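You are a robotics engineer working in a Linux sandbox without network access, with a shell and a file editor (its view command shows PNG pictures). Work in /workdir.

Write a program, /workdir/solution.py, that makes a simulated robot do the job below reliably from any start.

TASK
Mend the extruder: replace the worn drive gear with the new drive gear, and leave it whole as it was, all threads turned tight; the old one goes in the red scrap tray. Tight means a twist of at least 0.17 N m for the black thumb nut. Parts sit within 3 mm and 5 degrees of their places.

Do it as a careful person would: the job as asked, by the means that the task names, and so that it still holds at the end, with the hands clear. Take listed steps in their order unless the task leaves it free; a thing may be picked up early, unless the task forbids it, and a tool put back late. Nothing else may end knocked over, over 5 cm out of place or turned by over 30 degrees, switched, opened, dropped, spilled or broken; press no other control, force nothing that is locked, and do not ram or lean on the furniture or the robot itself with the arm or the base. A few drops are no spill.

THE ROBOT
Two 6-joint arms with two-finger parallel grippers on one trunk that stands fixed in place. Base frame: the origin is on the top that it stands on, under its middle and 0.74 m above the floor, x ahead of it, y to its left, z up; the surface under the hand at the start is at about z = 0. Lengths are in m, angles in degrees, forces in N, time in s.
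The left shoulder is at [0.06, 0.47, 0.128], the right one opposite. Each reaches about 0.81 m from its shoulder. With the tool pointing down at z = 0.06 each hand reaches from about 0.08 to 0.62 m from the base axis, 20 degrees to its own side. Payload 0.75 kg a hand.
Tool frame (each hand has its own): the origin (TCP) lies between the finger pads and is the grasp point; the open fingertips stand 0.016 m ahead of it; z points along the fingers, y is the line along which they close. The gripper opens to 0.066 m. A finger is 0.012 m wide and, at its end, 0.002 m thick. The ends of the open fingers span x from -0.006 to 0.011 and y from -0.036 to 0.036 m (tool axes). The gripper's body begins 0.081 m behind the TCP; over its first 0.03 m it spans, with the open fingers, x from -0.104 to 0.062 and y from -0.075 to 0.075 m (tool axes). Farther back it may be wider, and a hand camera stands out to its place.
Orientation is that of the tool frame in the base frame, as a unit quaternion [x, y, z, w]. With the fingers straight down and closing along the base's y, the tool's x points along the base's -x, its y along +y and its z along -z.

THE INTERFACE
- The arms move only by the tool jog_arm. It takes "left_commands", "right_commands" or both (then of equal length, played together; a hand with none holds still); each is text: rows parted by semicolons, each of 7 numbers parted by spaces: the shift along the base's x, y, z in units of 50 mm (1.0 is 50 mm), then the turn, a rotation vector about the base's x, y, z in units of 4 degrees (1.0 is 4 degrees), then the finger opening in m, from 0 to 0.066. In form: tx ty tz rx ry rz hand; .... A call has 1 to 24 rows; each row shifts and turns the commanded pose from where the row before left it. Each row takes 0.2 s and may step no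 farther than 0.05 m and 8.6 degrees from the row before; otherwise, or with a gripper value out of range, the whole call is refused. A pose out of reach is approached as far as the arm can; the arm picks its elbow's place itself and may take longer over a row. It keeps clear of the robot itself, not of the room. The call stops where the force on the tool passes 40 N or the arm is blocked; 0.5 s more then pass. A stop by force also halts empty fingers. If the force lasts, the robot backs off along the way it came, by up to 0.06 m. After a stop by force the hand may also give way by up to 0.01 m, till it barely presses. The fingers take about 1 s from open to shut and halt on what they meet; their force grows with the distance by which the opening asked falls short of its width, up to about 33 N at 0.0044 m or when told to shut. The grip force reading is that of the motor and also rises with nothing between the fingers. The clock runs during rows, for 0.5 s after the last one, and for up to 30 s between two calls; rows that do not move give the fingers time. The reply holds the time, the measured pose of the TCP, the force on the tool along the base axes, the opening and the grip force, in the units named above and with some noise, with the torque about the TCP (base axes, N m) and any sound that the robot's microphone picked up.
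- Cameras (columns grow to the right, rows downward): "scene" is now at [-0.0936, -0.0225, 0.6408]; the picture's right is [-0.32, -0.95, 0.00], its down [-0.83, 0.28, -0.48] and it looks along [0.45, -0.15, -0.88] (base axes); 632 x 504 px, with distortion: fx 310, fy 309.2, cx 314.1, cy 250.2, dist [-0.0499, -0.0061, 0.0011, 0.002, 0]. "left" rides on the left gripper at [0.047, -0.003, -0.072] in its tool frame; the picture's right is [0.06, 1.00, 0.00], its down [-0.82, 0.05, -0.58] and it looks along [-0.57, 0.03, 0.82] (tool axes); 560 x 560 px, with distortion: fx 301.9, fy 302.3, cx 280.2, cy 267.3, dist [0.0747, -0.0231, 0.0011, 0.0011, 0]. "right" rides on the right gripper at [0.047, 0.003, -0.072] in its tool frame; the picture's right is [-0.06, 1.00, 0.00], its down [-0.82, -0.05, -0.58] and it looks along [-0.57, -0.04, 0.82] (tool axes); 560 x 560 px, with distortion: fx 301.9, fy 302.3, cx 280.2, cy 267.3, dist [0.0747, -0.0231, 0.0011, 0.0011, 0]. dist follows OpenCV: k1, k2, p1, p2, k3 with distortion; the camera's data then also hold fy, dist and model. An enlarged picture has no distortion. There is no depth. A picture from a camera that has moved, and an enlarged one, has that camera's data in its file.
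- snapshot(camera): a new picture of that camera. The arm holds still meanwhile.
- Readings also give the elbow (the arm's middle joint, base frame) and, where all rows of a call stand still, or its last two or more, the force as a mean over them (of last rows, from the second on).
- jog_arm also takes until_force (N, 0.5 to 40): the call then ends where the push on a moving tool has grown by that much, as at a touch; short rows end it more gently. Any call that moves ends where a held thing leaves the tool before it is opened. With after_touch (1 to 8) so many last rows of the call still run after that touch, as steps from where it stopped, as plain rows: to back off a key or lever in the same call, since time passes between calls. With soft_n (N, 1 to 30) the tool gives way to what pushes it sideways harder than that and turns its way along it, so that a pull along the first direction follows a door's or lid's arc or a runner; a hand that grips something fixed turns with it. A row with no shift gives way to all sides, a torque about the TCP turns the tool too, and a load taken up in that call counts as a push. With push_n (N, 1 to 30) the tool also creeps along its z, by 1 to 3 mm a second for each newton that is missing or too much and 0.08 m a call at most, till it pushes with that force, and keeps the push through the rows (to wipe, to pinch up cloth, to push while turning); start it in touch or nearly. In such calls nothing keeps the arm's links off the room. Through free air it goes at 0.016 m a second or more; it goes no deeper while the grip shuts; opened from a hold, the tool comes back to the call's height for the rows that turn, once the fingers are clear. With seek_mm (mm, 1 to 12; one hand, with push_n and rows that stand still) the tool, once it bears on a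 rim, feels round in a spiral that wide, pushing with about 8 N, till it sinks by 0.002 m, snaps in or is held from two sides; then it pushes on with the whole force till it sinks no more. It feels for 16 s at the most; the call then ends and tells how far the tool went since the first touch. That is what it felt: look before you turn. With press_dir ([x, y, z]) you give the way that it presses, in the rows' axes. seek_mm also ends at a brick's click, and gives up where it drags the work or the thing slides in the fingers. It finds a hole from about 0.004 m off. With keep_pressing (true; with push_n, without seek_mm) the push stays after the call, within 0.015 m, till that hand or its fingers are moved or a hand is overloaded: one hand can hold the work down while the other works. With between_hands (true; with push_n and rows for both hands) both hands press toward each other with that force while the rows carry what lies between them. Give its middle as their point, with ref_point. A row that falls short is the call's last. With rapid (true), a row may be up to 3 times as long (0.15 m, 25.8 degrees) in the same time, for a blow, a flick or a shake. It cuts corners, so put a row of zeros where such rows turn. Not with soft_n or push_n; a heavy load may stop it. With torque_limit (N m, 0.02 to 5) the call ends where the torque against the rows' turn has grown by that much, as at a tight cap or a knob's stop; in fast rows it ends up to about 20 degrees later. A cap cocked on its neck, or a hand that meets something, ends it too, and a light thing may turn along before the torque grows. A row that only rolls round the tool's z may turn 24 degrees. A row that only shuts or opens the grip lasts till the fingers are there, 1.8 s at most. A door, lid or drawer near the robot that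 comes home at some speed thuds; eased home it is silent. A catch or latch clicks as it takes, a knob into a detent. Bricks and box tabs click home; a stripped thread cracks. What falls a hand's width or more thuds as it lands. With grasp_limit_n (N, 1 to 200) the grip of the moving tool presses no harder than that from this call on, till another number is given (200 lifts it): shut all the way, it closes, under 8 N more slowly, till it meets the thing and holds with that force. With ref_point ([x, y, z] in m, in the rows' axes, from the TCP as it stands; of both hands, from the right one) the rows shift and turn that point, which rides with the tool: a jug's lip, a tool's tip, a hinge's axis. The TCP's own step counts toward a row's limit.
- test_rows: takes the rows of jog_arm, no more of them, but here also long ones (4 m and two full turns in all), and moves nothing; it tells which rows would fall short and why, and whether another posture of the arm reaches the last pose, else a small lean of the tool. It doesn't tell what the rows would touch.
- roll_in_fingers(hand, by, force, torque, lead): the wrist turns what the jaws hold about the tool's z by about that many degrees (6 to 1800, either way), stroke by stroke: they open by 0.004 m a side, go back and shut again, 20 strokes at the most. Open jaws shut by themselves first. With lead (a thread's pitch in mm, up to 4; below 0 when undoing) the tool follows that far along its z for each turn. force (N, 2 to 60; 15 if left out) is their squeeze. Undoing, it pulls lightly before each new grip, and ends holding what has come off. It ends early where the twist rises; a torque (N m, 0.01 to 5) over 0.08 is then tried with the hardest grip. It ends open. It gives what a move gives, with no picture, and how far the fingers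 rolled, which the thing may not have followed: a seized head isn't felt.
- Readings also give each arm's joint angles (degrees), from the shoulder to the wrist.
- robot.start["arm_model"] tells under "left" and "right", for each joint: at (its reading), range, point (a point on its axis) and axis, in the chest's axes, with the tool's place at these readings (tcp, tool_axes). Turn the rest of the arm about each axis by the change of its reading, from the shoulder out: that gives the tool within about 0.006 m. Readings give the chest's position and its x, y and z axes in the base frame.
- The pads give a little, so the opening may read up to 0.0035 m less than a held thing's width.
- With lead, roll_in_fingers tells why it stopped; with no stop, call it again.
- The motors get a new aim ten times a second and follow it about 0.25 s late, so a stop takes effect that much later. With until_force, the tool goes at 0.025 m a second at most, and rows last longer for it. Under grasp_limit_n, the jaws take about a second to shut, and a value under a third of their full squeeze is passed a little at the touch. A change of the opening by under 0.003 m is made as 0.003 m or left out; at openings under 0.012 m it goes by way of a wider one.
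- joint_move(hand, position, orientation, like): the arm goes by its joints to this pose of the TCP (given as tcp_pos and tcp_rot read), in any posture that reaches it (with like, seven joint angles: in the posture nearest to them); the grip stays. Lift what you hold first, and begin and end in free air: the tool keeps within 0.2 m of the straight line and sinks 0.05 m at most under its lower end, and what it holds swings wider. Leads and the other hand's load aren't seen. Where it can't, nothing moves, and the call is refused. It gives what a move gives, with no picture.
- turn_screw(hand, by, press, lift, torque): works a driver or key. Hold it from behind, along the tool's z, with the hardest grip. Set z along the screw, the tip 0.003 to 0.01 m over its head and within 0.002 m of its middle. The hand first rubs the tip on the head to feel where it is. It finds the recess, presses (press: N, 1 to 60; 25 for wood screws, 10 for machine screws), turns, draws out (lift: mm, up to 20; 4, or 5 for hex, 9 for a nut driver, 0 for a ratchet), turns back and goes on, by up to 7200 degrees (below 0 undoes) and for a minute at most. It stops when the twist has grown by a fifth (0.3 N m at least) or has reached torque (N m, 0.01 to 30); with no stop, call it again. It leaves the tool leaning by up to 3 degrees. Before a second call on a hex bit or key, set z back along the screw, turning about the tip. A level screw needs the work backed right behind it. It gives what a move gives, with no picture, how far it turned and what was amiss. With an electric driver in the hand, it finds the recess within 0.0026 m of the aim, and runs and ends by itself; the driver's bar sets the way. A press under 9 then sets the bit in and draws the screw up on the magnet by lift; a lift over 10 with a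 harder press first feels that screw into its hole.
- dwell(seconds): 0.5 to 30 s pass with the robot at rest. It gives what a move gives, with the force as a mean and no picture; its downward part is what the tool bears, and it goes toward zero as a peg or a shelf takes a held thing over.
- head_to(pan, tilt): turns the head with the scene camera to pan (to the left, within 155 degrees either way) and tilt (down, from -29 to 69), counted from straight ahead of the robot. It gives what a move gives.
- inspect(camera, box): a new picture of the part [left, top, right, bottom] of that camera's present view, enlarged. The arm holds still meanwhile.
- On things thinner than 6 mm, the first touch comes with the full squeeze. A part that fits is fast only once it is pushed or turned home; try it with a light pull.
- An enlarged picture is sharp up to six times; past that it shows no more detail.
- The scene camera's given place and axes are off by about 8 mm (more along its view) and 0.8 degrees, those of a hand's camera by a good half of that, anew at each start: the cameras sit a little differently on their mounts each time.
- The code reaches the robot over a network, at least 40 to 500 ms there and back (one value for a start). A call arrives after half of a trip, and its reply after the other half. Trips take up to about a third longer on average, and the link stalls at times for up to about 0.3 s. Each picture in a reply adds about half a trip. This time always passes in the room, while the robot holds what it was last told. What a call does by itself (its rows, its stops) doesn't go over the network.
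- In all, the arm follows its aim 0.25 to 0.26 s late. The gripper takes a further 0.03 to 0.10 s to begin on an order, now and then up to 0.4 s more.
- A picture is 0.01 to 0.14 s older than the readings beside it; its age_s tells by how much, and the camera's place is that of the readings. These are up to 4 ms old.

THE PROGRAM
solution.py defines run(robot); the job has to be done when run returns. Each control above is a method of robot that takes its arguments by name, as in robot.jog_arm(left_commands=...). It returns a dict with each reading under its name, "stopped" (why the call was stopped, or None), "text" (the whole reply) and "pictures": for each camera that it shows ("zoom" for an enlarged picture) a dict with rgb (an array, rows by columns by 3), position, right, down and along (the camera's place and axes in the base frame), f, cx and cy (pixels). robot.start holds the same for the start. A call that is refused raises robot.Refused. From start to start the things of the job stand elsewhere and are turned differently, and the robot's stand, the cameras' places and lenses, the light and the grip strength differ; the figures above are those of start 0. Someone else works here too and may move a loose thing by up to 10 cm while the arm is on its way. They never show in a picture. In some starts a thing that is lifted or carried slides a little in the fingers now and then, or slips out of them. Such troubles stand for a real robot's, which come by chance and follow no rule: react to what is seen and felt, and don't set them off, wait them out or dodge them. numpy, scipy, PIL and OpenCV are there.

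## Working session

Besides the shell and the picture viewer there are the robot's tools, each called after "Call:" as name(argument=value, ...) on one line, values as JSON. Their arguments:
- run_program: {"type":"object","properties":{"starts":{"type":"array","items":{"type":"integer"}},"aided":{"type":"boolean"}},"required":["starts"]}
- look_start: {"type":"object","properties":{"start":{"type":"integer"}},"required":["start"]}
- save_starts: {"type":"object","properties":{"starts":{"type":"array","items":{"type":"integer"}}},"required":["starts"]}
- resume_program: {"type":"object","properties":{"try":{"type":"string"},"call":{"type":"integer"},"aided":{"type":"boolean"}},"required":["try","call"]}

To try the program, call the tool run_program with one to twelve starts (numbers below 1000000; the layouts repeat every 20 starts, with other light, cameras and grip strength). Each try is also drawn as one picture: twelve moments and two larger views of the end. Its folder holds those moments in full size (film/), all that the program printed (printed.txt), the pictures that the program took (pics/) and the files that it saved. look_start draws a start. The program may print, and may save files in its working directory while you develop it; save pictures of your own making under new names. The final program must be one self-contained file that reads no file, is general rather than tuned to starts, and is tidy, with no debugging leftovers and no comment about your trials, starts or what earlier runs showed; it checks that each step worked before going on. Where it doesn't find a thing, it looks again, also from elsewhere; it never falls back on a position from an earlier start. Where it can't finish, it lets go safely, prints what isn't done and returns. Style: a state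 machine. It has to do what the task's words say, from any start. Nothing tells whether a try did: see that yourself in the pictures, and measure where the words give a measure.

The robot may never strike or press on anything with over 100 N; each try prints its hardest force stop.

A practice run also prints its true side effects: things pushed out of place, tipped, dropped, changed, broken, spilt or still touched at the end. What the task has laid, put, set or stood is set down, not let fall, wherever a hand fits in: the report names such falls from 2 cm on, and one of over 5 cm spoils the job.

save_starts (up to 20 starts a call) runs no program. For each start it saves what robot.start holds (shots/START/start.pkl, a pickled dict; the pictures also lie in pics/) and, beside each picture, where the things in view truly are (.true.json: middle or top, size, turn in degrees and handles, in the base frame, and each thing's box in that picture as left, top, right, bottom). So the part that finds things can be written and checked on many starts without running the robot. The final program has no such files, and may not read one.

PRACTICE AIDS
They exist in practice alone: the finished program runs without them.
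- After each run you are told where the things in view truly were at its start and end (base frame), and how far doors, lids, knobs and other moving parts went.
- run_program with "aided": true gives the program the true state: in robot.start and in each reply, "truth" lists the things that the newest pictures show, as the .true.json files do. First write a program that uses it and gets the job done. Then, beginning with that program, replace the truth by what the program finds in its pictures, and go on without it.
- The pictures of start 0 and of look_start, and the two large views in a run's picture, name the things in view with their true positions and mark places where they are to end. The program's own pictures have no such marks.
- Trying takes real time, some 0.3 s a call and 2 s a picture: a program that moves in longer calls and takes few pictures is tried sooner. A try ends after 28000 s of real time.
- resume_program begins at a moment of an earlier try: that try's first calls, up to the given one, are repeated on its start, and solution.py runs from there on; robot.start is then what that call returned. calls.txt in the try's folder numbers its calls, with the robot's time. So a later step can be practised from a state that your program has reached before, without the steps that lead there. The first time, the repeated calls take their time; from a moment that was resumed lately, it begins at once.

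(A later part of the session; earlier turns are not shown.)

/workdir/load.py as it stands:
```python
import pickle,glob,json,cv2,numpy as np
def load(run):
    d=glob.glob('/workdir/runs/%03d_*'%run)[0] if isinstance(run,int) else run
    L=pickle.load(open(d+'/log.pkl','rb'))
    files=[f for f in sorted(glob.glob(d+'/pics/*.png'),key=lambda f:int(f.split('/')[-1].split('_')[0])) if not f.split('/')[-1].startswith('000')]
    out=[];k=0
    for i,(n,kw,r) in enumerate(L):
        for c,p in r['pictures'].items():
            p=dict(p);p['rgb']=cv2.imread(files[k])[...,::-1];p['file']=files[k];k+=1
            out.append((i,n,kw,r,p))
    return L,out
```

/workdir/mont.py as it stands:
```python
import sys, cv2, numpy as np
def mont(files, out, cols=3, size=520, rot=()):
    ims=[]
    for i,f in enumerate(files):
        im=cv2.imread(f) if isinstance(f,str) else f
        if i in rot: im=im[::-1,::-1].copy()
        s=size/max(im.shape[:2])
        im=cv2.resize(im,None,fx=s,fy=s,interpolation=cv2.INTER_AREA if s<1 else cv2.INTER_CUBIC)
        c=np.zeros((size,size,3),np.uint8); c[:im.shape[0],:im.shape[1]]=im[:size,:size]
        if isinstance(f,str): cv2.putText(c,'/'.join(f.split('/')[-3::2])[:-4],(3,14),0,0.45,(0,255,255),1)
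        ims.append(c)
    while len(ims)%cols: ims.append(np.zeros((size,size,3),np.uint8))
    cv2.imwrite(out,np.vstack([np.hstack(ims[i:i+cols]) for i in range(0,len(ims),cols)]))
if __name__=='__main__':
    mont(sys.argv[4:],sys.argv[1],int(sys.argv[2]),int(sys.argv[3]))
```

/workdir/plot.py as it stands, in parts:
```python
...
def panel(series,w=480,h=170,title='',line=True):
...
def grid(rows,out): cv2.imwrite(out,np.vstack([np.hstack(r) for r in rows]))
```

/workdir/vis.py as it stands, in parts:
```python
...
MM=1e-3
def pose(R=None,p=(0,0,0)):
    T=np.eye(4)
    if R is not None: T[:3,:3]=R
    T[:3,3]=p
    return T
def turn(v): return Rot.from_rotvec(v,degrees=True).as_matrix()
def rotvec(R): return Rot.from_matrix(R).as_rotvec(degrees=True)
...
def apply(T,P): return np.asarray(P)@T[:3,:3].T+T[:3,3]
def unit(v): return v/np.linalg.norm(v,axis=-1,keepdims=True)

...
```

View /workdir/tmp/a.png

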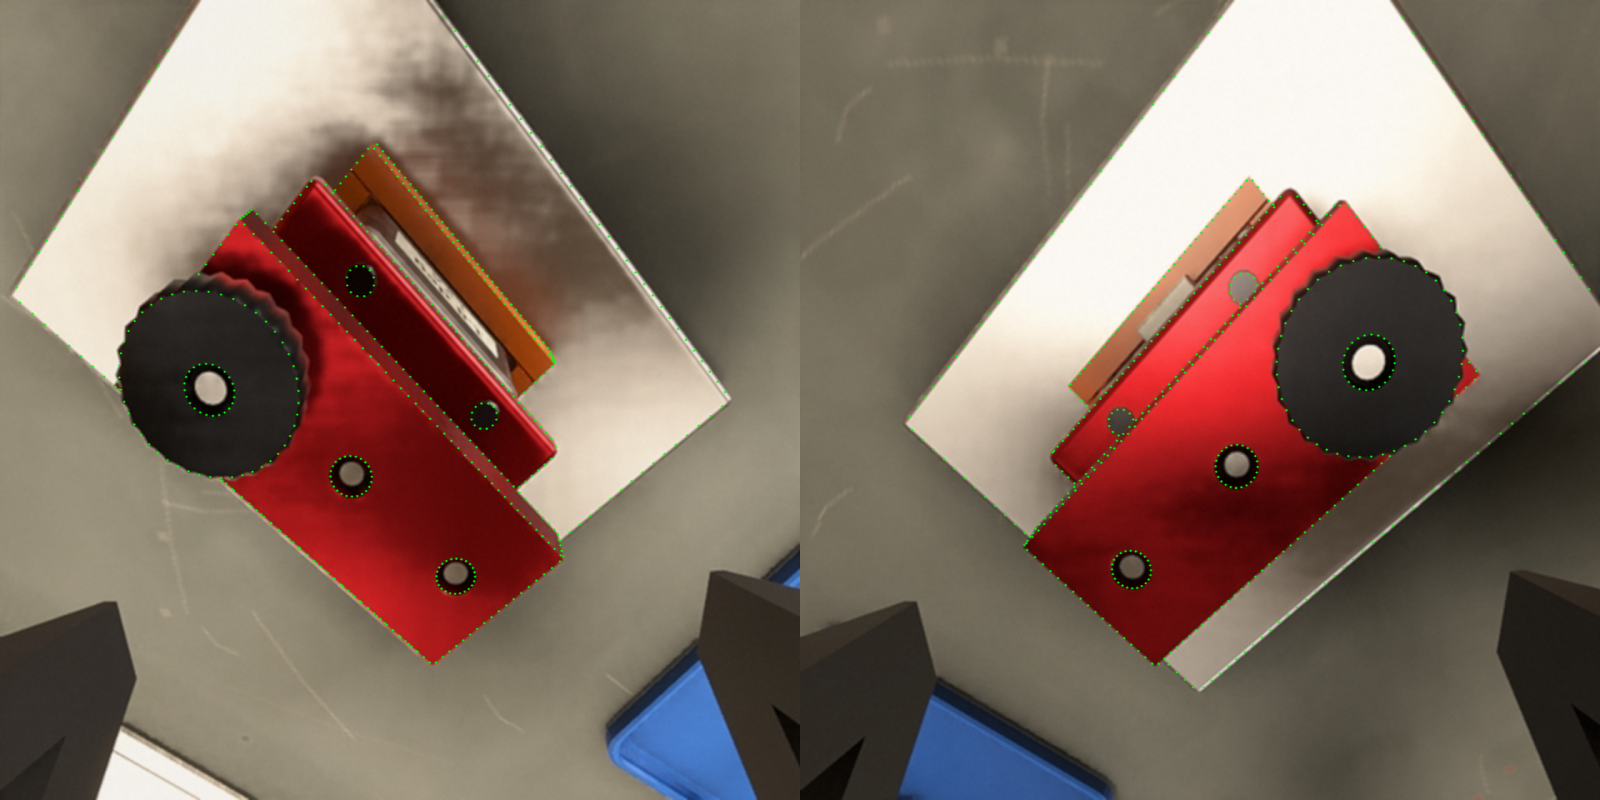

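```bash
cd /workdir; cat > ctl.py <<'EOF'
JOINTS=[0,1,3,4,5,6]
class Arm:
    def __init__(s,link,side):
        s.link=link;s.side=side;st=link.robot.start;m=st['arm_model'][side]
        chest=np.array(st['chest position'])
        s.at,s.range=np.array(m['at'])[JOINTS],np.array(m['range'])[JOINTS]
        s.points,s.axes=np.array(m['point'])[JOINTS]+chest,unit(np.array(m['axis'])[JOINTS])
        s.home=pose(Rot.from_matrix(np.array(m['tool_axes']).T).as_matrix(),m['tcp']+chest)
        s.opening=st[side+'_opening']
        s.hi=np.array([.15,1.2,.6,.1,.3,.2]);s.lo=-s.hi
        s.update(st);s.aim=s.q.copy()
    def fk(s,q):
        T=np.eye(4);ax=[];pt=[]
        for R,a,p in zip(turn(s.axes*(q-s.at)[:,None]),s.axes,s.points):
            ax.append(T[:3,:3]@a);pt.append(apply(T,p));T=T@pose(R,p-R@p)
        T=T@s.home
        return T,np.c_[np.cross(ax,T[:3,3]-np.array(pt))*np.pi/180/MM,ax].T
    def ik(s,T,q):
        q=q.copy()
        for _ in range(40):
            F,J=s.fk(q);e=gap(F,T)
            d=np.linalg.solve(J.T@J+1e-4*np.eye(6),J.T@e);q+=d/max(1,np.abs(d).max()/15)
            if np.abs(d).max()<1e-3: break
        return q
    def update(s,r):
        s.r=r;q=np.array(r[s.side+'_joint angles'])[JOINTS]
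        T=pose(Rot.from_quat(r[s.side+'_tcp_rot']).as_matrix(),r[s.side+'_tcp_pos'])
        F,J=s.fk(q);W=1/np.array([.1,.1,.1,.08,.08,.08])**2
        s.q=q+np.linalg.solve(J.T@(J*W[:,None])+np.eye(6)/.04**2,J.T@(W*gap(F,T)))
        s.pose=s.fk(s.q)[0]
        s.force=np.array(r[s.side+'_wrist_force']);s.width=r[s.side+'_opening']
    def send(s,aims,hold=2,**opt):
        rows=[];T=s.fk(s.aim)[0]
        for q in aims:
            N=s.fk(q)[0];e=gap(T,N);n=int(max(np.linalg.norm(e[:3])/49,np.linalg.norm(e[3:])/8.5))+1
            rows+=[np.r_[e[:3]/50,e[3:]/4]/n]*n;T=N
        rows+=[np.zeros(6)]*hold
        for k in range(0,len(rows),24):
            text=';'.join(' '.join('%.5f'%v for v in(*row,s.opening)) for row in rows[k:k+24])
            r=s.link.call('jog_arm',**{s.side+'_commands':text},**opt)
            if r['stopped']: break
        if len(aims): s.aim=aims[-1].copy()
        return r
    def follow(s,qs,hold=2,learn=True,**opt):
        q0=q=s.q;off=np.clip(s.aim-q,s.lo,s.hi);aims=[];way=np.zeros(6)
        for qn in qs:
            d=qn-q;new=np.where(d>.01,s.hi,np.where(d<-.01,s.lo,off));way=np.where(abs(d)>.01,np.sign(d),way)
            if np.abs(new-off).max()>.3: aims.append(q+new)
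            aims.append(qn+new);q=qn;off=new
        r=s.send(aims,hold,**opt)
        if learn and not r['stopped']:
            e=s.aim-s.q
            s.hi=np.where(way>0,s.hi+.7*(e-s.hi),s.hi);s.lo=np.where(way<0,s.lo+.7*(e-s.lo),s.lo)
        return r
    def line(s,T,step=25,turn_step=7,**opt):
        e=gap(s.pose,T);n=int(max(np.linalg.norm(e[:3])/step,np.linalg.norm(e[3:])/turn_step))+1
        qs=[s.q]
        for k in range(1,n+1): qs.append(s.ik(moved(s.pose,e*k/n),qs[-1]))
        return s.follow(qs[1:],**opt)
def gap(A,B): return np.r_[(B[:3,3]-A[:3,3])/MM,rotvec(B[:3,:3]@A[:3,:3].T)]
def moved(T,e): return pose(turn(e[3:])@T[:3,:3],T[:3,3]+e[:3]*MM)
def downward(heading,lean=0): return turn([0,0,heading])@turn([0,180-lean,0])
EOF
cat > link.py <<'EOF'
import pickle
np.set_printoptions(precision=2, suppress=True, linewidth=160)
class Link:
    def __init__(s,robot):
        s.robot=robot;s.log=[];s.arms={h:Arm(s,h) for h in('left','right')}
    def call(s,name,**kw):
        r=getattr(s.robot,name)(**kw)
        for a in s.arms.values():
            if a.side+'_tcp_pos' in r: a.update(r)
        d={k:v for k,v in r.items() if k!='pictures'}
        d['pictures']={k:{a:b for a,b in v.items() if a!='rgb'} for k,v in r.get('pictures',{}).items()}
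        d['dev']={h:dict(q=a.q,aim=a.aim,pose=a.pose,hi=a.hi,lo=a.lo) for h,a in s.arms.items()}
        s.log.append((name,kw,d))
        return r
    def save(s): pickle.dump(s.log,open('log.pkl','wb'))
def truth(r,name):
    for t in r.get('truth',[]):
        if t['name']==name: return t
def run(robot):
    K=Link(robot)
    try: main(K)
    finally: K.save()
EOF
cat > exp.py <<'EOF'
def main(K):
    A=K.arms['right'];L=K.arms['left']
    e=truth(K.robot.start,'extruder'); c=np.array(e['centre']); yaw=e['yaw']
    L.line(pose(downward(-60),[0.2,0.33,0.2]))
    T0=pose(downward(yaw+150),[c[0],c[1],0.15])
    A.line(T0)
    print(gap(A.pose,T0),A.hi,A.lo)
    rng=np.random.default_rng(0)
    for k in range(14):
        T=moved(T0,np.r_[rng.normal(0,[3,3,3] if k<9 else [.7,.7,.7]),0,0,0])
        for i in range(3):
            A.line(T)
            print(k,gap(A.pose,T),'|',A.hi,A.lo) if i==2 else print(k,gap(A.pose,T)[:3],end=' ')
        K.call('inspect',camera='right',box=[140,0,420,280])
    for a,p in((A,[0.15,-0.3,0.12]),(L,[0.15,0.32,0.12])):
        a.line(moved(a.pose,np.r_[0,0,40,0,0,0]))
        a.line(pose(downward(60 if a is A else -60),p))
        for op in (0.066,0.045,0.03,0.022,0.01):
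            a.opening=op;a.send([],hold=3)
            K.call('inspect',camera=a.side,box=[140,110,420,390])
EOF
cat vis.py ctl.py link.py exp.py > solution.py
```

```text
(no output)
```

Call:
run_program(starts=[2], aided=true)

```text
start 2: the program crashed; ended at 0 s after 1 calls; force stops 0; side effects: none; picture: runs/005_start2/film.png
truly, at the start (base frame, m): extruder middle [0.366, -0.007, 0.051], turned -63.0 degrees; new drive gear middle [0.348, 0.146, 0.016], turned -88.0 degrees; extruder cover middle [0.366, -0.007, 0.084], turned -63.0 degrees; black thumb nut middle [0.377, -0.028, 0.096], turned -63.0 degrees; worn drive gear middle [0.366, -0.007, 0.068], turned -63.0 degrees; scrap top [0.319, -0.178, 0.004], turned -84.0 degrees; blue parts tray middle [0.348, 0.146, 0.006], turned -88.0 degrees; red scrap tray middle [0.319, -0.178, 0.013], turned -84.0 degrees; extruder leaflet middle [0.581, -0.024, 0.133], turned -93.0 degrees; teal refill coil middle [0.55, 0.42, 0.018], turned -172.0 degrees
truly, at the end (base frame, m): extruder middle [0.366, -0.007, 0.051], turned -63.0 degrees; new drive gear middle [0.348, 0.146, 0.016], turned -88.0 degrees; extruder cover middle [0.366, -0.007, 0.084], turned -63.0 degrees; black thumb nut middle [0.377, -0.028, 0.096], turned -63.0 degrees; worn drive gear middle [0.366, -0.007, 0.068], turned -63.0 degrees; scrap top [0.319, -0.178, 0.004], turned -84.0 degrees; blue parts tray middle [0.348, 0.146, 0.006], turned -88.0 degrees; red scrap tray middle [0.319, -0.178, 0.013], turned -84.0 degrees; extruder leaflet middle [0.581, -0.024, 0.133], turned -93.0 degrees; teal refill coil middle [0.55, 0.42, 0.018], turned -172.0 degrees
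Traceback (most recent call last):
  File "solution.py", line 238, in run
    try: main(K)
         ~~~~^^^
  File "solution.py", line 243, in main
    L.line(pose(downward(-60),[0.2,0.33,0.2]))
    ~~~~~~^^^^^^^^^^^^^^^^^^^^^^^^^^^^^^^^^^^^
  File "solution.py", line 214, in line
    return s.follow(qs[1:],**opt)
           ~~~~~~~~^^^^^^^^^^^^^^
  File "solution.py", line 205, in follow
    r=s.send(aims,hold,**opt)
  File "solution.py", line 195, in send
    r=s.link.call('jog_arm',**{s.side+'_commands':text},**opt)
  File "solution.py", line 224, in call
    r=getattr(s.robot,name)(**kw)
Refused: 0.0661 is not a number from 0 to 0.066
```

```bash
cd /workdir; sed -i "s/s.opening=st\[side+'_opening'\]/s.opening=0.066/" ctl.py; python3 - <<'EOF'
s=open('/workdir/ctl.py').read()
s=s.replace("    def line(","""    def anchor(s,T=None):
        q=s.q.copy() if T is None else s.ik(T,s.q);T=s.fk(q)[0]
        r=s.link.call('joint_move',hand=s.side,position=T[:3,3].tolist(),orientation=Rot.from_matrix(T[:3,:3]).as_quat().tolist(),like=np.insert(q,2,0).tolist())
        s.aim=q
        return r
    def line(""")
open('/workdir/ctl.py','w').write(s)
s=open('/workdir/exp.py').read()
s=s.replace("    L.line(pose(downward(-60)","    for a in (A,L):\n        q=a.q;r=a.anchor();print(r['t'],a.q-q,r['text'][:60])\n    L.line(pose(downward(-60)",1)
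open('/workdir/exp.py','w').write(s)
EOF
cat vis.py ctl.py link.py exp.py > solution.py
```

```text
(no output)
```

Call:
run_program(starts=[2], aided=true)

```text
start 2: the program ran to its end; ended at 100 s after 84 calls; force stops 0; side effects: none; picture: runs/006_start2/film.png
truly, at the start (base frame, m): extruder middle [0.366, -0.007, 0.051], turned -63.0 degrees; new drive gear middle [0.348, 0.146, 0.016], turned -88.0 degrees; extruder cover middle [0.366, -0.007, 0.084], turned -63.0 degrees; black thumb nut middle [0.377, -0.028, 0.096], turned -63.0 degrees; worn drive gear middle [0.366, -0.007, 0.068], turned -63.0 degrees; scrap top [0.319, -0.178, 0.004], turned -84.0 degrees; blue parts tray middle [0.348, 0.146, 0.006], turned -88.0 degrees; red scrap tray middle [0.319, -0.178, 0.013], turned -84.0 degrees; extruder leaflet middle [0.581, -0.024, 0.133], turned -93.0 degrees; teal refill coil middle [0.55, 0.42, 0.018], turned -172.0 degrees
truly, at the end (base frame, m): extruder middle [0.366, -0.007, 0.051], turned -63.0 degrees; new drive gear middle [0.348, 0.146, 0.016], turned -88.0 degrees; extruder cover middle [0.366, -0.007, 0.084], turned -63.0 degrees; black thumb nut middle [0.377, -0.028, 0.096], turned -63.0 degrees; worn drive gear middle [0.366, -0.007, 0.068], turned -63.0 degrees; scrap top [0.319, -0.178, 0.004], turned -84.0 degrees; red scrap tray middle [0.319, -0.178, 0.013], turned -84.0 degrees; blue parts tray middle [0.348, 0.146, 0.006], turned -88.0 degrees; teal refill coil middle [0.55, 0.42, 0.018], turned -172.0 degrees
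1]
left_tcp_rot: 
1.7 [-0.03  0.19  0.07 -0.02 -0.02 -0.01] t: 1.7
left_tcp_pos: [0.3216, 0.1496, 0.2314]
left_tcp_rot: 
[-0.17 -0.14 19.29  1.56 -1.03  0.02] [0.15 0.06 0.6  0.1  0.62 0.2 ] [-0.15 -1.2  -1.09 -0.1  -0.3  -0.21]
0 [ 0.72  0.1  11.62] 0 [ 0.31  0.63 10.71] 0 [-0.54 -0.49 -3.24 -0.21  0.23  0.08] | [ 0.15  0.06  0.24  0.16 -0.27  0.2 ] [-0.2  -3.04  0.14 -0.05 -0.25 -0.35]
1 [ 0.6   0.38 -0.39] 1 [0.47 0.41 8.8 ] 1 [ 0.12  0.23  2.5   0.27 -0.22 -0.17] | [ 0.15 -0.1  -0.79  0.18  0.19  0.33] [-0.24 -2.62 -0.8  -0.07  0.4  -0.26]
2 [-0.33  0.98  3.41] 2 [-0.51 -0.52  1.2 ] 2 [ 0.42 -0.28 -0.92  0.06  0.17  0.02] | [ 0.08 -0.45 -0.57  0.18  0.15  0.15] [-0.17 -2.67 -0.75 -0.08  0.26 -0.32]
3 [-1.1   0.14 -1.14] 3 [0.64 0.68 0.8 ] 3 [ 0.46  1.23  1.01  0.15 -0.14  0.02] | [ 0.2  -0.62 -0.88  0.1  -0.2   0.17] [-0.17 -2.39 -0.75 -0.1   0.51 -0.32]
4 [ 0.2  -0.04 -3.16] 4 [-0.27  0.26  0.48] 4 [ 0.38  0.91 -0.05  0.27 -0.19 -0.12] | [ 0.2  -0.62  0.09  0.1  -0.2   0.18] [-0.15 -2.71 -0.75 -0.12 -0.47 -0.22]
5 [-1.07 -0.38 -2.47] 5 [ 0.04 -0.87 -0.68] 5 [-0.09 -0.8   2.66  0.01  0.18 -0.05] | [ 0.15 -0.7  -0.21  0.26  0.09  0.17] [-0.2  -2.7  -0.27 -0.12 -0.42 -0.18]
6 [ 0.9   0.72 -0.48] 6 [ 0.09  0.27 -0.51] 6 [-0.21  0.05  1.6  -0.05 -0.09 -0.02] | [ 0.19 -0.02 -0.21  0.18  0.78  0.2 ] [-0.2  -2.7  -1.65 -0.27 -0.42 -0.17]
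7 [-1.7  -0.65  1.13] 7 [ 1.13  2.58 -0.08] 7 [-0.84 -2.33 -0.37 -0.46  0.17 -0.18] | [ 0.2  -0.38 -0.79  0.09  0.66  0.38] [-0.11 -2.46 -0.91 -0.27 -0.19 -0.02]
8 [-1.05 -1.45 -2.33] 8 [-0.72 -0.92  0.49] 8 [ 1.74  2.9  -0.42  0.76 -0.52 -0.17] | [ 0.15 -0.38 -0.13  0.07 -0.    0.21] [-0.1  -2.65 -0.91 -0.08 -0.07 -0.06]
9 [-0.65  0.13  1.19] 9 [-0.78 -1.28 -2.69] 9 [ 0.14 -0.63 -0.76 -0.26  0.04  0.13] | [ 0.2  -0.3  -0.35 -0.    0.21  0.18] [-0.1  -2.65 -0.56 -0.12  0.09 -0.17]
10 [ 0.27 -0.36 -0.54] 10 [-0.07  0.08  1.22] 10 [ 0.69  0.87  1.99  0.51 -0.34  0.04] | [ 0.2  -0.33 -0.35 -0.    0.22  0.14] [-0.11 -2.65 -0.87 -0.16  0.09 -0.17]
11 [0.72 0.92 1.74] 11 [-1.41 -0.62 -0.07] 11 [-1.15 -0.36  0.84 -0.13  0.29  0.09] | [ 0.2  -0.66 -0.6   0.12  0.16  0.14] [-0.11 -2.58 -0.47  0.03  0.25 -0.25]
12 [ 0.02 -0.72 -0.35] 12 [ 0.99  0.04 -1.25] 12 [ 0.69  0.73 -0.05  0.28 -0.19 -0.16] | [ 0.12 -0.59 -0.78  0.1   0.39  0.12] [-0.11 -2.46 -0.41  0.03 -0.07 -0.02]
13 [ 1.38 -0.42  0.46] 13 [-1.1  -1.74  2.46] 13 [ 0.18  0.42  2.96  0.14 -0.21 -0.11] | [ 0.15 -0.76 -0.91  0.1   0.73  0.3 ] [-0.18 -2.46 -0.79 -0.12  0.15  0.02]
```

```bash
cd /workdir; d=$(ls -d runs/* | tail -1); head -12 $d/printed.txt | cut -c1-200; python3 mont.py tmp/a.png 3 560 $(ls $d/pics/*zoom.png | tail -10 | sed -n '1p;3p;5p;6p;8p;10p')
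```

```text
0.8 [ 0.03  0.13  0.05 -0.01  0.02  0.  ] t: 0.8
left_tcp_pos: [0.3212, 0.1496, 0.2331]
left_tcp_rot: 
1.7 [-0.03  0.19  0.07 -0.02 -0.02 -0.01] t: 1.7
left_tcp_pos: [0.3216, 0.1496, 0.2314]
left_tcp_rot: 
[-0.17 -0.14 19.29  1.56 -1.03  0.02] [0.15 0.06 0.6  0.1  0.62 0.2 ] [-0.15 -1.2  -1.09 -0.1  -0.3  -0.21]
0 [ 0.72  0.1  11.62] 0 [ 0.31  0.63 10.71] 0 [-0.54 -0.49 -3.24 -0.21  0.23  0.08] | [ 0.15  0.06  0.24  0.16 -0.27  0.2 ] [-0.2  -3.04  0.14 -0.05 -0.25 -0.35]
1 [ 0.6   0.38 -0.39] 1 [0.47 0.41 8.8 ] 1 [ 0.12  0.23  2.5   0.27 -0.22 -0.17] | [ 0.15 -0.1  -0.79  0.18  0.19  0.33] [-0.24 -2.62 -0.8  -0.07  0.4  -0.26]
2 [-0.33  0.98  3.41] 2 [-0.51 -0.52  1.2 ] 2 [ 0.42 -0.28 -0.92  0.06  0.17  0.02] | [ 0.08 -0.45 -0.57  0.18  0.15  0.15] [-0.17 -2.67 -0.75 -0.08  0.26 -0.32]
3 [-1.1   0.14 -1.14] 3 [0.64 0.68 0.8 ] 3 [ 0.46  1.23  1.01  0.15 -0.14  0.02] | [ 0.2  -0.62 -0.88  0.1  -0.2   0.17] [-0.17 -2.39 -0.75 -0.1   0.51 -0.32]
4 [ 0.2  -0.04 -3.16] 4 [-0.27  0.26  0.48] 4 [ 0.38  0.91 -0.05  0.27 -0.19 -0.12] | [ 0.2  -0.62  0.09  0.1  -0.2   0.18] [-0.15 -2.71 -0.75 -0.12 -0.47 -0.22]
```

View /workdir/tmp/a.png

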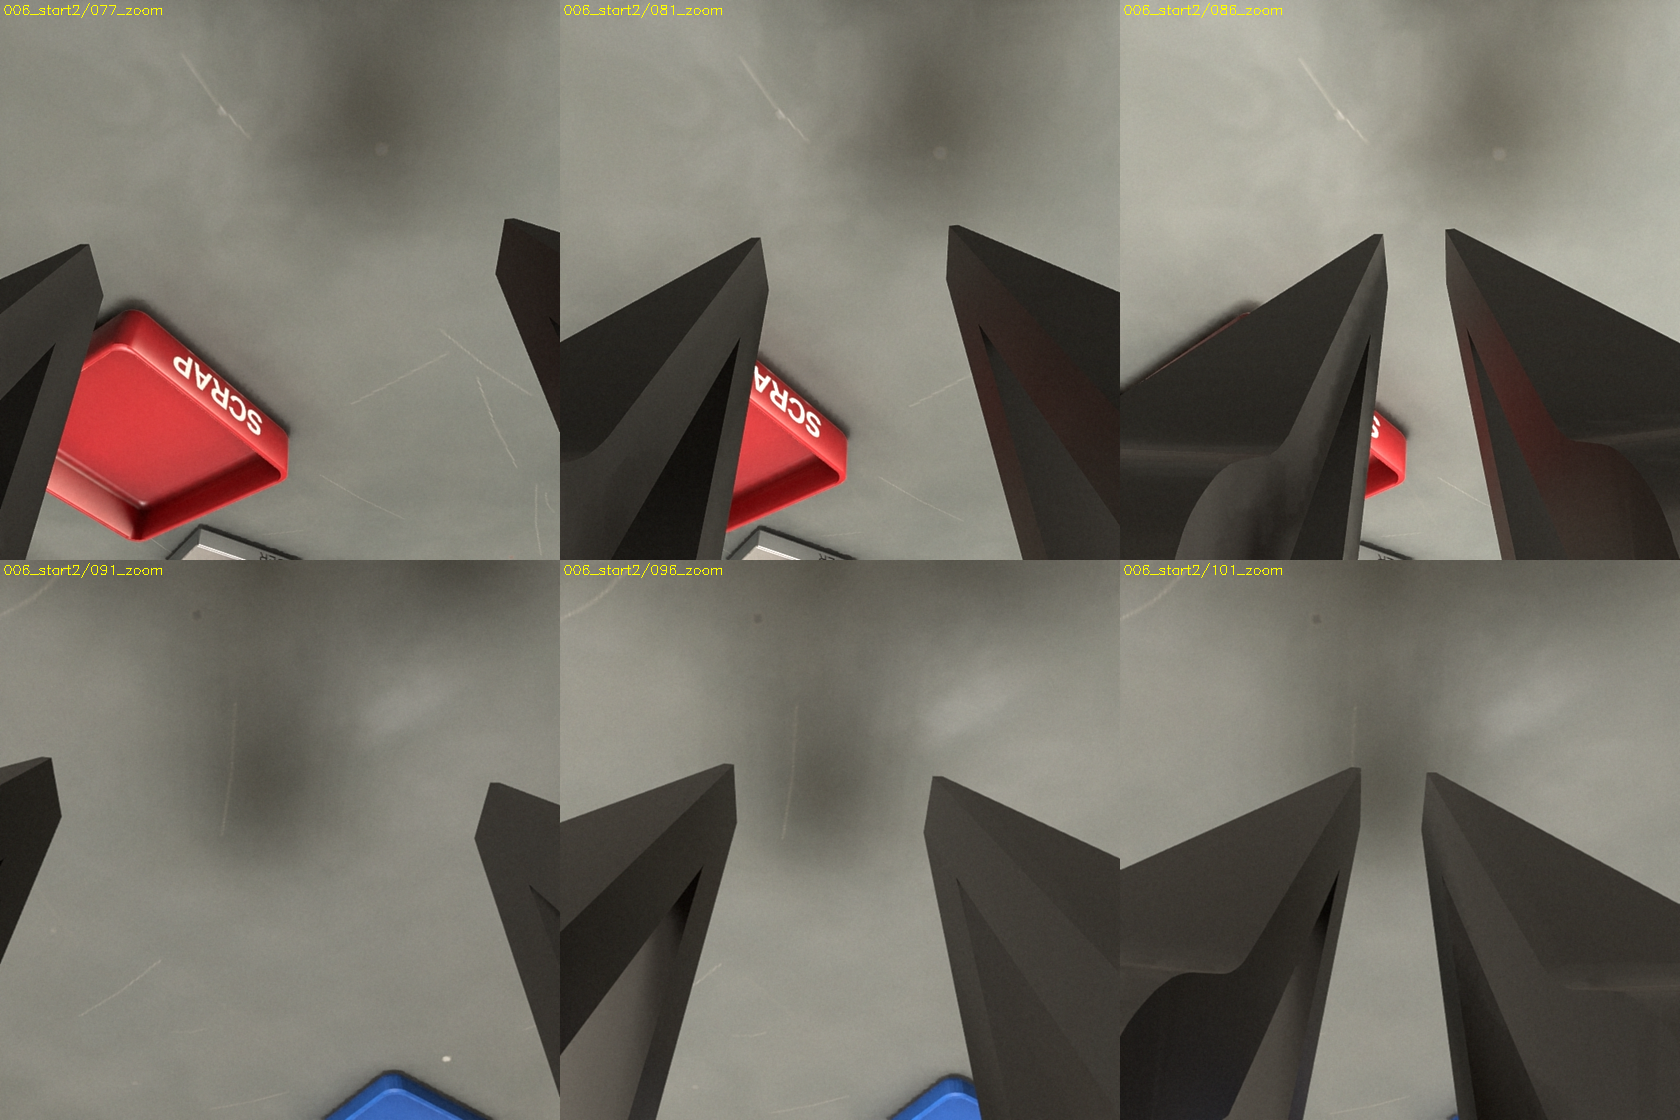

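```bash
cd /workdir; cat > an3.py <<'EOF'
from load import *; from plot import *
np.set_printoptions(precision=2, suppress=True, linewidth=160)
L,pics=load(6)
idx=[i for i,(n,kw,r) in enumerate(L) if 5<=i<61]
Q=np.array([L[i][2]['dev']['right']['q'] for i in idx]);C=np.array([L[i+1][2]['dev']['right']['aim'] for i in idx])
grid([[panel([Q[:,j],C[:,j]],w=900,title='q%d'%j),panel([C[:,j]-Q[:,j]],w=600,title='cmd-q')] for j in range(6)],'tmp/a.png')
for i in idx[-12:]: print(L[i][0],L[i][2]['t'],L[i][1].get('right_commands','')[:170])
EOF
python3 an3.py
```

```text
jog_arm 61.3 0.02052 0.01086 0.02482 0.05707 -0.08378 -0.00396 0.06600;0.00000 0.00000 0.00000 0.00000 0.00000 0.00000 0.06600;0.00000 0.00000 0.00000 0.00000 0.00000 0.00000 0.06600
jog_arm 62.8 -0.00915 -0.02465 0.37654 0.38511 -0.28918 -0.00809 0.06600;-0.02808 -0.01203 -0.00255 0.00539 0.07463 0.02599 0.06600;0.00000 0.00000 0.00000 0.00000 0.00000 0.00000 0.0Traceback (most recent call last):
  File "/workdir/an3.py", line 7, in <module>
    for i in idx[-12:]: print(L[i][0],L[i][2]['t'],L[i][1].get('right_commands','')[:170])
                                      ~~~~~~~^^^^^
KeyError: 't'
```

View /workdir/tmp/a.png

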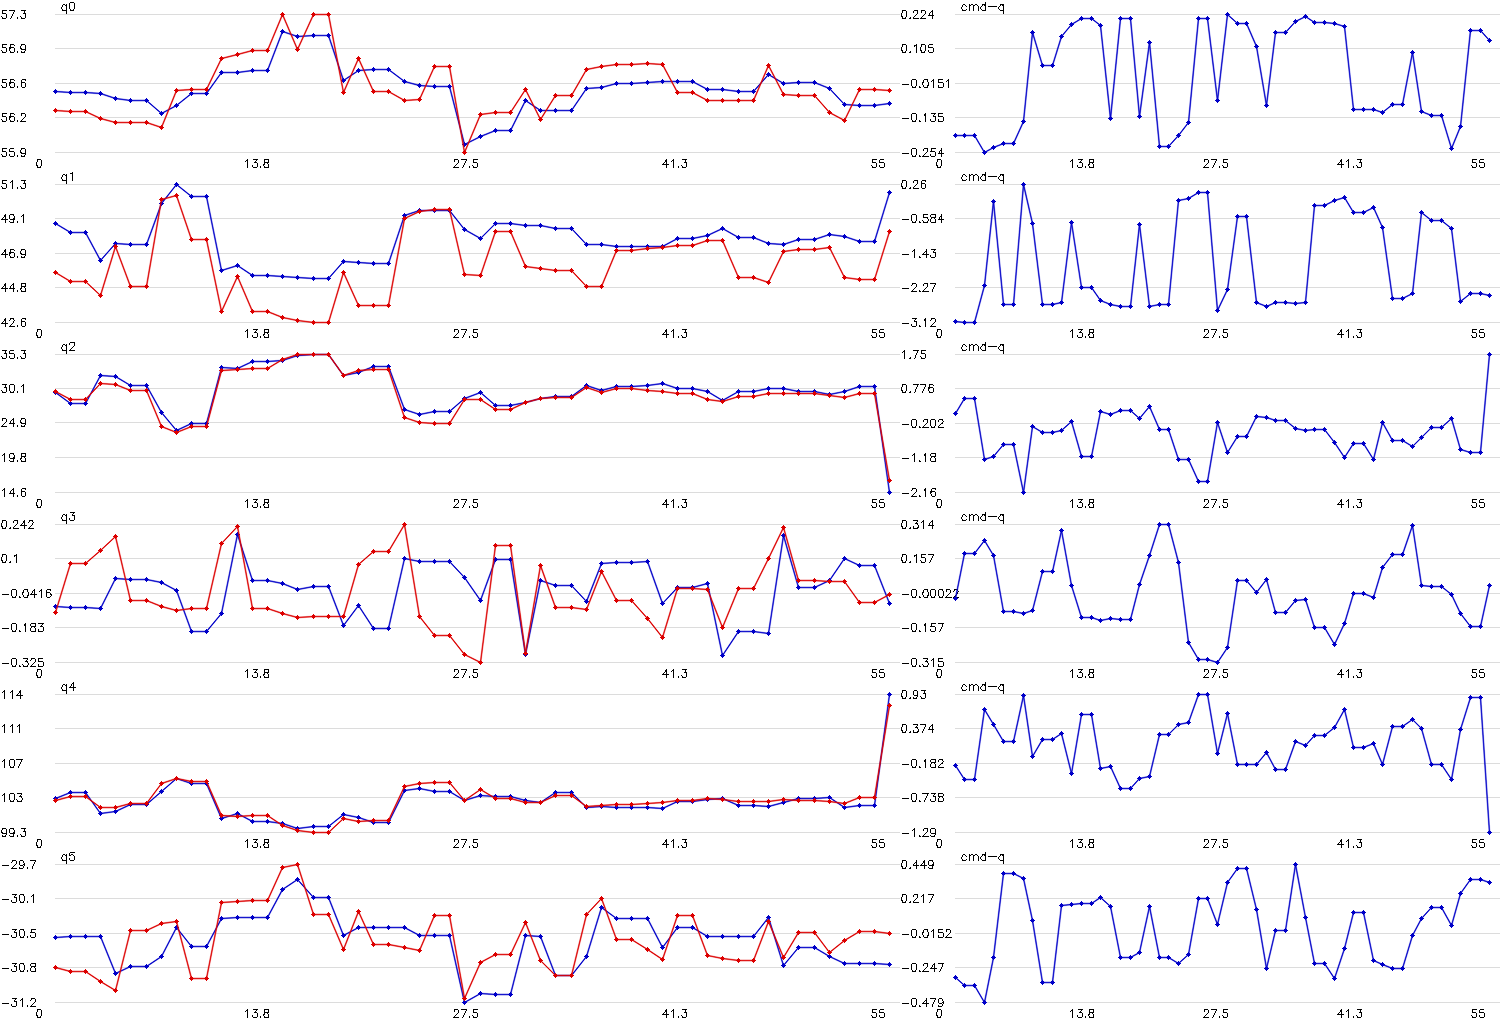

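```bash
cd /workdir; cat > exp.py <<'EOF'
def main(K):
    A=K.arms['right'];L=K.arms['left']
    A.anchor()
    for rad in (0.45,0.56):
        T0=pose(downward(45),[0.06+rad*np.cos(.9),-0.47+rad*np.sin(.9),0.16])
        A.line(T0);A.line(T0)
        for j,st,pre in ((0,.03,1),(2,.06,2.5),(1,.04,3.5),(4,.06,1.5),(3,.06,1)):
            for sg in (1,-1):
                e=np.eye(6)[j]*sg
                A.send([A.aim+e*pre],hold=3)
                for i in range(12): A.send([A.aim+e*st],hold=1)
EOF
cat vis.py ctl.py link.py exp.py > solution.py
```

```text
(no output)
```

Call:
run_program(starts=[2])

```text
start 2: the program ran to its end; ended at 295 s after 265 calls; force stops 0; side effects: none; picture: runs/007_start2/film.png
truly, at the start (base frame, m): extruder middle [0.366, -0.007, 0.051], turned -63.0 degrees; new drive gear middle [0.348, 0.146, 0.016], turned -88.0 degrees; extruder cover middle [0.366, -0.007, 0.084], turned -63.0 degrees; black thumb nut middle [0.377, -0.028, 0.096], turned -63.0 degrees; worn drive gear middle [0.366, -0.007, 0.068], turned -63.0 degrees; scrap top [0.319, -0.178, 0.004], turned -84.0 degrees; blue parts tray middle [0.348, 0.146, 0.006], turned -88.0 degrees; red scrap tray middle [0.319, -0.178, 0.013], turned -84.0 degrees; extruder leaflet middle [0.581, -0.024, 0.133], turned -93.0 degrees; teal refill coil middle [0.55, 0.42, 0.018], turned -172.0 degrees
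truly, at the end (base frame, m): extruder middle [0.366, -0.007, 0.051], turned -63.0 degrees; new drive gear middle [0.348, 0.146, 0.016], turned -88.0 degrees; extruder cover middle [0.366, -0.007, 0.084], turned -63.0 degrees; black thumb nut middle [0.377, -0.028, 0.096], turned -63.0 degrees; scrap top [0.319, -0.178, 0.004], turned -84.0 degrees; extruder leaflet middle [0.581, -0.024, 0.133], turned -93.0 degrees; red scrap tray middle [0.319, -0.178, 0.013], turned -84.0 degrees; blue parts tray middle [0.348, 0.146, 0.006], turned -88.0 degrees; teal refill coil middle [0.55, 0.42, 0.018], turned -172.0 degrees
```

```bash
cd /workdir; cat > an3.py <<'EOF'
from load import *; from plot import *
np.set_printoptions(precision=2, suppress=True, linewidth=160)
L,pics=load(7)
idx=list(range(3,len(L)-1))
Q=np.array([L[i][2]['dev']['right']['q'] for i in idx]);C=np.array([L[i+1][2]['dev']['right']['aim'] for i in idx])
grid([[panel([(C[:130,j]-Q[:130,j])],w=900,title='cmd-q%d'%j),panel([C[132:,j]-Q[132:,j]],w=900,title='cmd-q')] for j in range(5)],'tmp/a.png')
for k,j in enumerate((0,2,1,4,3)):
    for o in (0,132): print(j,Q[o+26*k:o+26*k+13,j]-Q[o+26*k,j])
EOF
python3 an3.py
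```

```text
0 [0.   0.   0.01 0.03 0.01 0.03 0.03 0.05 0.06 0.08 0.09 0.17 0.18]
0 [0.   0.01 0.04 0.08 0.2  0.21 0.22 0.23 0.26 0.35 0.36 0.37 0.39]
2 [0.   0.2  0.31 0.7  0.7  0.72 0.68 0.68 0.68 0.77 0.81 1.14 1.15]
2 [ 0.   -0.01 -0.01  0.85  0.93  1.01  0.19 -0.46  0.9   0.91  1.03  0.09  0.02]
1 [0.   0.09 0.15 0.15 0.18 0.21 0.22 0.29 0.28 0.27 0.34 0.35 0.34]
1 [0.   0.05 0.   0.04 0.04 0.06 0.08 0.06 0.06 0.09 0.04 0.02 0.08]
4 [0.   0.64 0.62 0.64 0.65 0.69 0.73 0.7  0.71 0.7  0.72 1.33 1.33]
4 [ 0.   -0.04 -0.02 -0.02 -0.02 -0.45 -0.43 -0.72 -0.71 -0.74 -0.72 -1.02 -0.18]
3 [ 0.    0.    0.02 -0.01 -0.01 -0.    0.11  0.11  0.11  0.49  0.53  0.6   0.6 ]
3 [ 0.    0.   -0.01  0.03  0.03  0.41  0.4   0.42  0.5   0.51  0.51  0.51  0.51]
```

View /workdir/tmp/a.png

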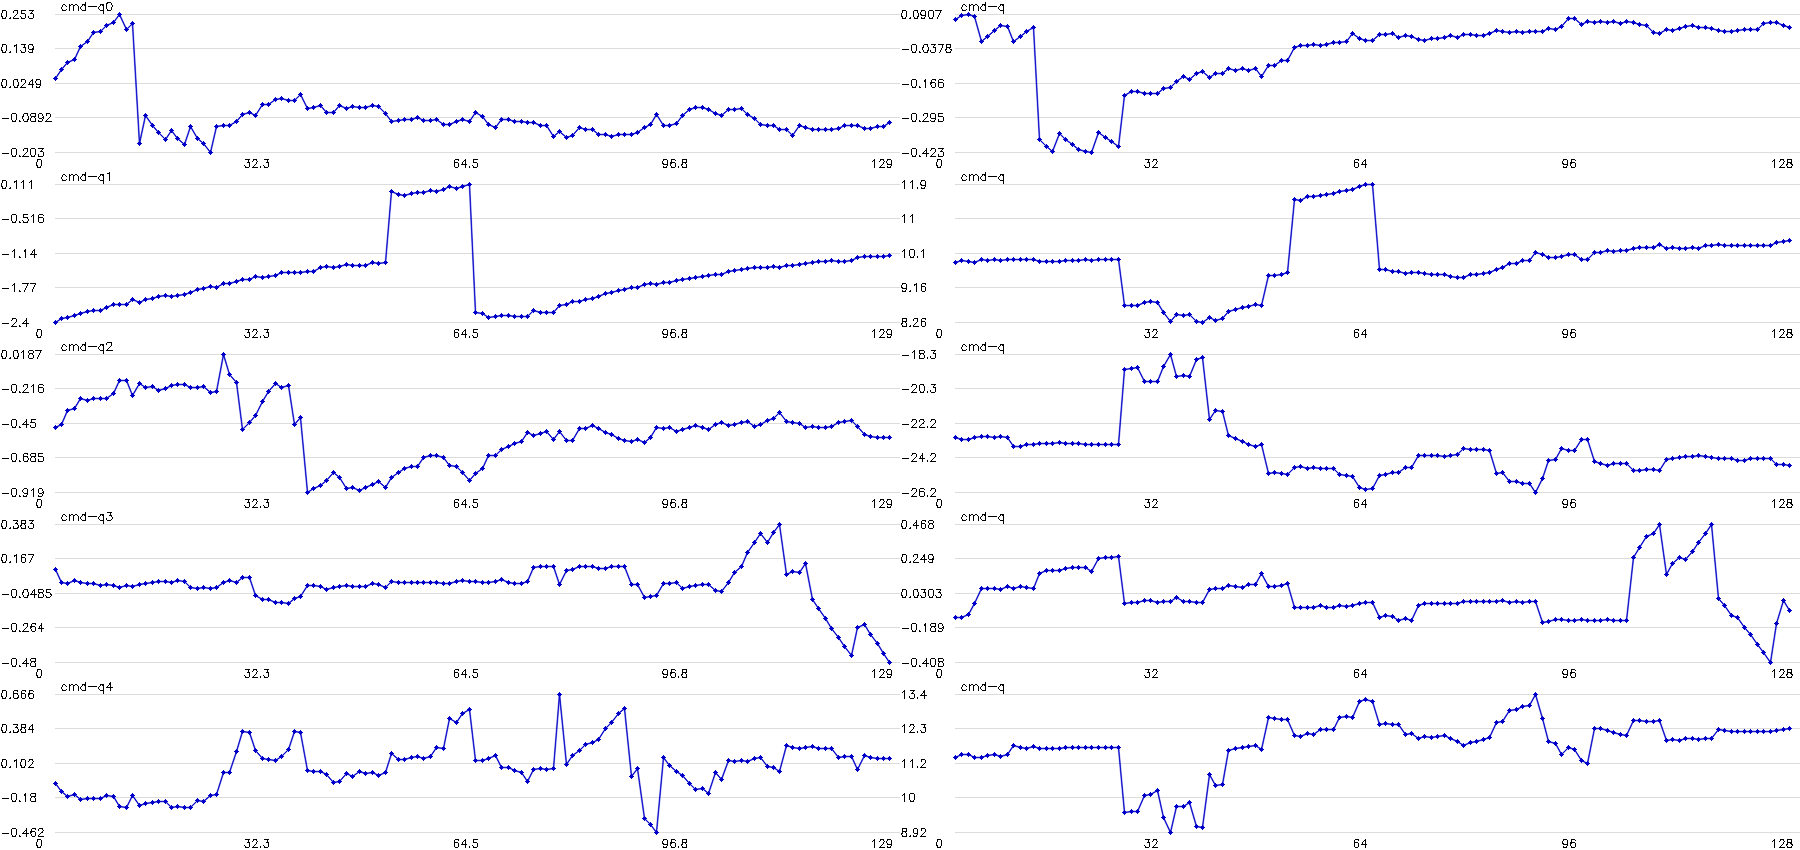

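```bash
cd /workdir; cat > exp.py <<'EOF'
def main(K):
    A=K.arms['right'];L=K.arms['left']
    A.anchor()
    for rad in (0.45,0.535):
        T0=pose(downward(45),[0.06+rad*np.cos(.9),-0.47+rad*np.sin(.9),0.16])
        A.line(T0);A.line(T0)
        A.send([A.q+[0,-1.3,-.5,0,0,0]])
        w=np.array([0,.4,0,0,0,0])
        for j,st,pre in ((0,.03,1),(2,.06,2.5),(4,.06,1.5),(3,.06,1)):
            for sg in (1,-1):
                e=np.eye(6)[j]*sg
                A.send([A.aim+e*pre],hold=3)
                for i in range(12): a=A.aim+e*st;A.send([a+w,a-w,a],hold=1)
EOF
cat vis.py ctl.py link.py exp.py > solution.py
```

```text
(no output)
```

Call:
run_program(starts=[2], aided=true)

```text
start 2: the program ran to its end; ended at 317 s after 215 calls; force stops 0; side effects: none; picture: runs/008_start2/film.png
truly, at the start (base frame, m): extruder middle [0.366, -0.007, 0.051], turned -63.0 degrees; new drive gear middle [0.348, 0.146, 0.016], turned -88.0 degrees; extruder cover middle [0.366, -0.007, 0.084], turned -63.0 degrees; black thumb nut middle [0.377, -0.028, 0.096], turned -63.0 degrees; worn drive gear middle [0.366, -0.007, 0.068], turned -63.0 degrees; scrap top [0.319, -0.178, 0.004], turned -84.0 degrees; blue parts tray middle [0.348, 0.146, 0.006], turned -88.0 degrees; red scrap tray middle [0.319, -0.178, 0.013], turned -84.0 degrees; extruder leaflet middle [0.581, -0.024, 0.133], turned -93.0 degrees; teal refill coil middle [0.55, 0.42, 0.018], turned -172.0 degrees
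truly, at the end (base frame, m): extruder middle [0.366, -0.007, 0.051], turned -63.0 degrees; new drive gear middle [0.348, 0.146, 0.016], turned -88.0 degrees; extruder cover middle [0.366, -0.007, 0.084], turned -63.0 degrees; black thumb nut middle [0.377, -0.028, 0.096], turned -63.0 degrees; scrap top [0.319, -0.178, 0.004], turned -84.0 degrees; extruder leaflet middle [0.581, -0.024, 0.133], turned -93.0 degrees; red scrap tray middle [0.319, -0.178, 0.013], turned -84.0 degrees; blue parts tray middle [0.348, 0.146, 0.006], turned -88.0 degrees; teal refill coil middle [0.55, 0.42, 0.018], turned -172.0 degrees
```

```bash
cd /workdir; cat > an3.py <<'EOF'
from load import *; from plot import *
np.set_printoptions(precision=2, suppress=True, linewidth=160)
L,pics=load(8)
idx=list(range(4,len(L)-1))
Q=np.array([L[i][2]['dev']['right']['q'] for i in idx]);C=np.array([L[i+1][2]['dev']['right']['aim'] for i in idx])
grid([[panel([(C[:104,j]-Q[:104,j])],w=800,h=140,title='cmd-q%d'%j),panel([C[107:,j]-Q[107:,j]],w=800,h=140,title='cmd-q')] for j in range(5)],'tmp/a.png')
for k,j in enumerate((0,2,4,3)):
    for o in (0,107): print(j,Q[o+26*k:o+26*k+13,j]-Q[o+26*k,j],Q[o,2].round())
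print(np.array([L[i][2]['right_tcp_pos'] for i in idx[:14]]).T*1000)
print([L[i][2]['right_joint angles'][0] for i in idx[:14]])
EOF
python3 an3.py
```

```text
0 [0.   0.2  0.22 0.2  0.21 0.22 0.27 0.36 0.36 0.38 0.43 0.43 0.43] 78.0
0 [0.   0.01 0.03 0.04 0.15 0.14 0.15 0.25 0.25 0.34 0.35 0.36 0.4 ] 43.0
2 [0.   0.37 0.57 0.58 0.6  0.78 0.82 1.1  1.21 1.3  1.28 1.32 1.38] 78.0
2 [0.   0.64 0.92 1.39 1.33 1.57 1.56 1.38 1.48 1.49 1.56 1.87 1.97] 43.0
4 [0.   0.32 0.3  0.42 0.63 0.5  0.38 0.75 0.47 0.6  0.72 1.08 0.98] 78.0
4 [0.   0.73 0.64 0.16 0.23 0.69 0.86 0.37 0.76 0.78 0.87 0.87 1.6 ] 43.0
3 [0.   0.11 0.28 0.38 0.39 0.5  0.69 0.59 0.71 0.79 0.88 0.96 0.99] 78.0
3 [0.   0.1  0.28 0.28 0.39 0.39 0.39 0.56 0.67 0.78 0.9  0.86 0.98] 43.0
[[ 335.2  334.4  333.5  334.6  333.8  334.5  333.8  333.4  333.   333.7  332.9  333.3  332.7  337.3]
 [-115.  -113.9 -114.4 -113.8 -114.1 -113.6 -113.4 -112.9 -112.7 -112.6 -112.6 -112.6 -113.  -115.7]
 [ 149.9  150.3  150.6  150.8  151.   151.   151.4  151.6  151.5  151.7  151.7  151.7  151.9  152.1]]
[52.3, 52.5, 52.5, 52.5, 52.5, 52.5, 52.6, 52.7, 52.7, 52.7, 52.7, 52.7, 52.8, 52.1]
```

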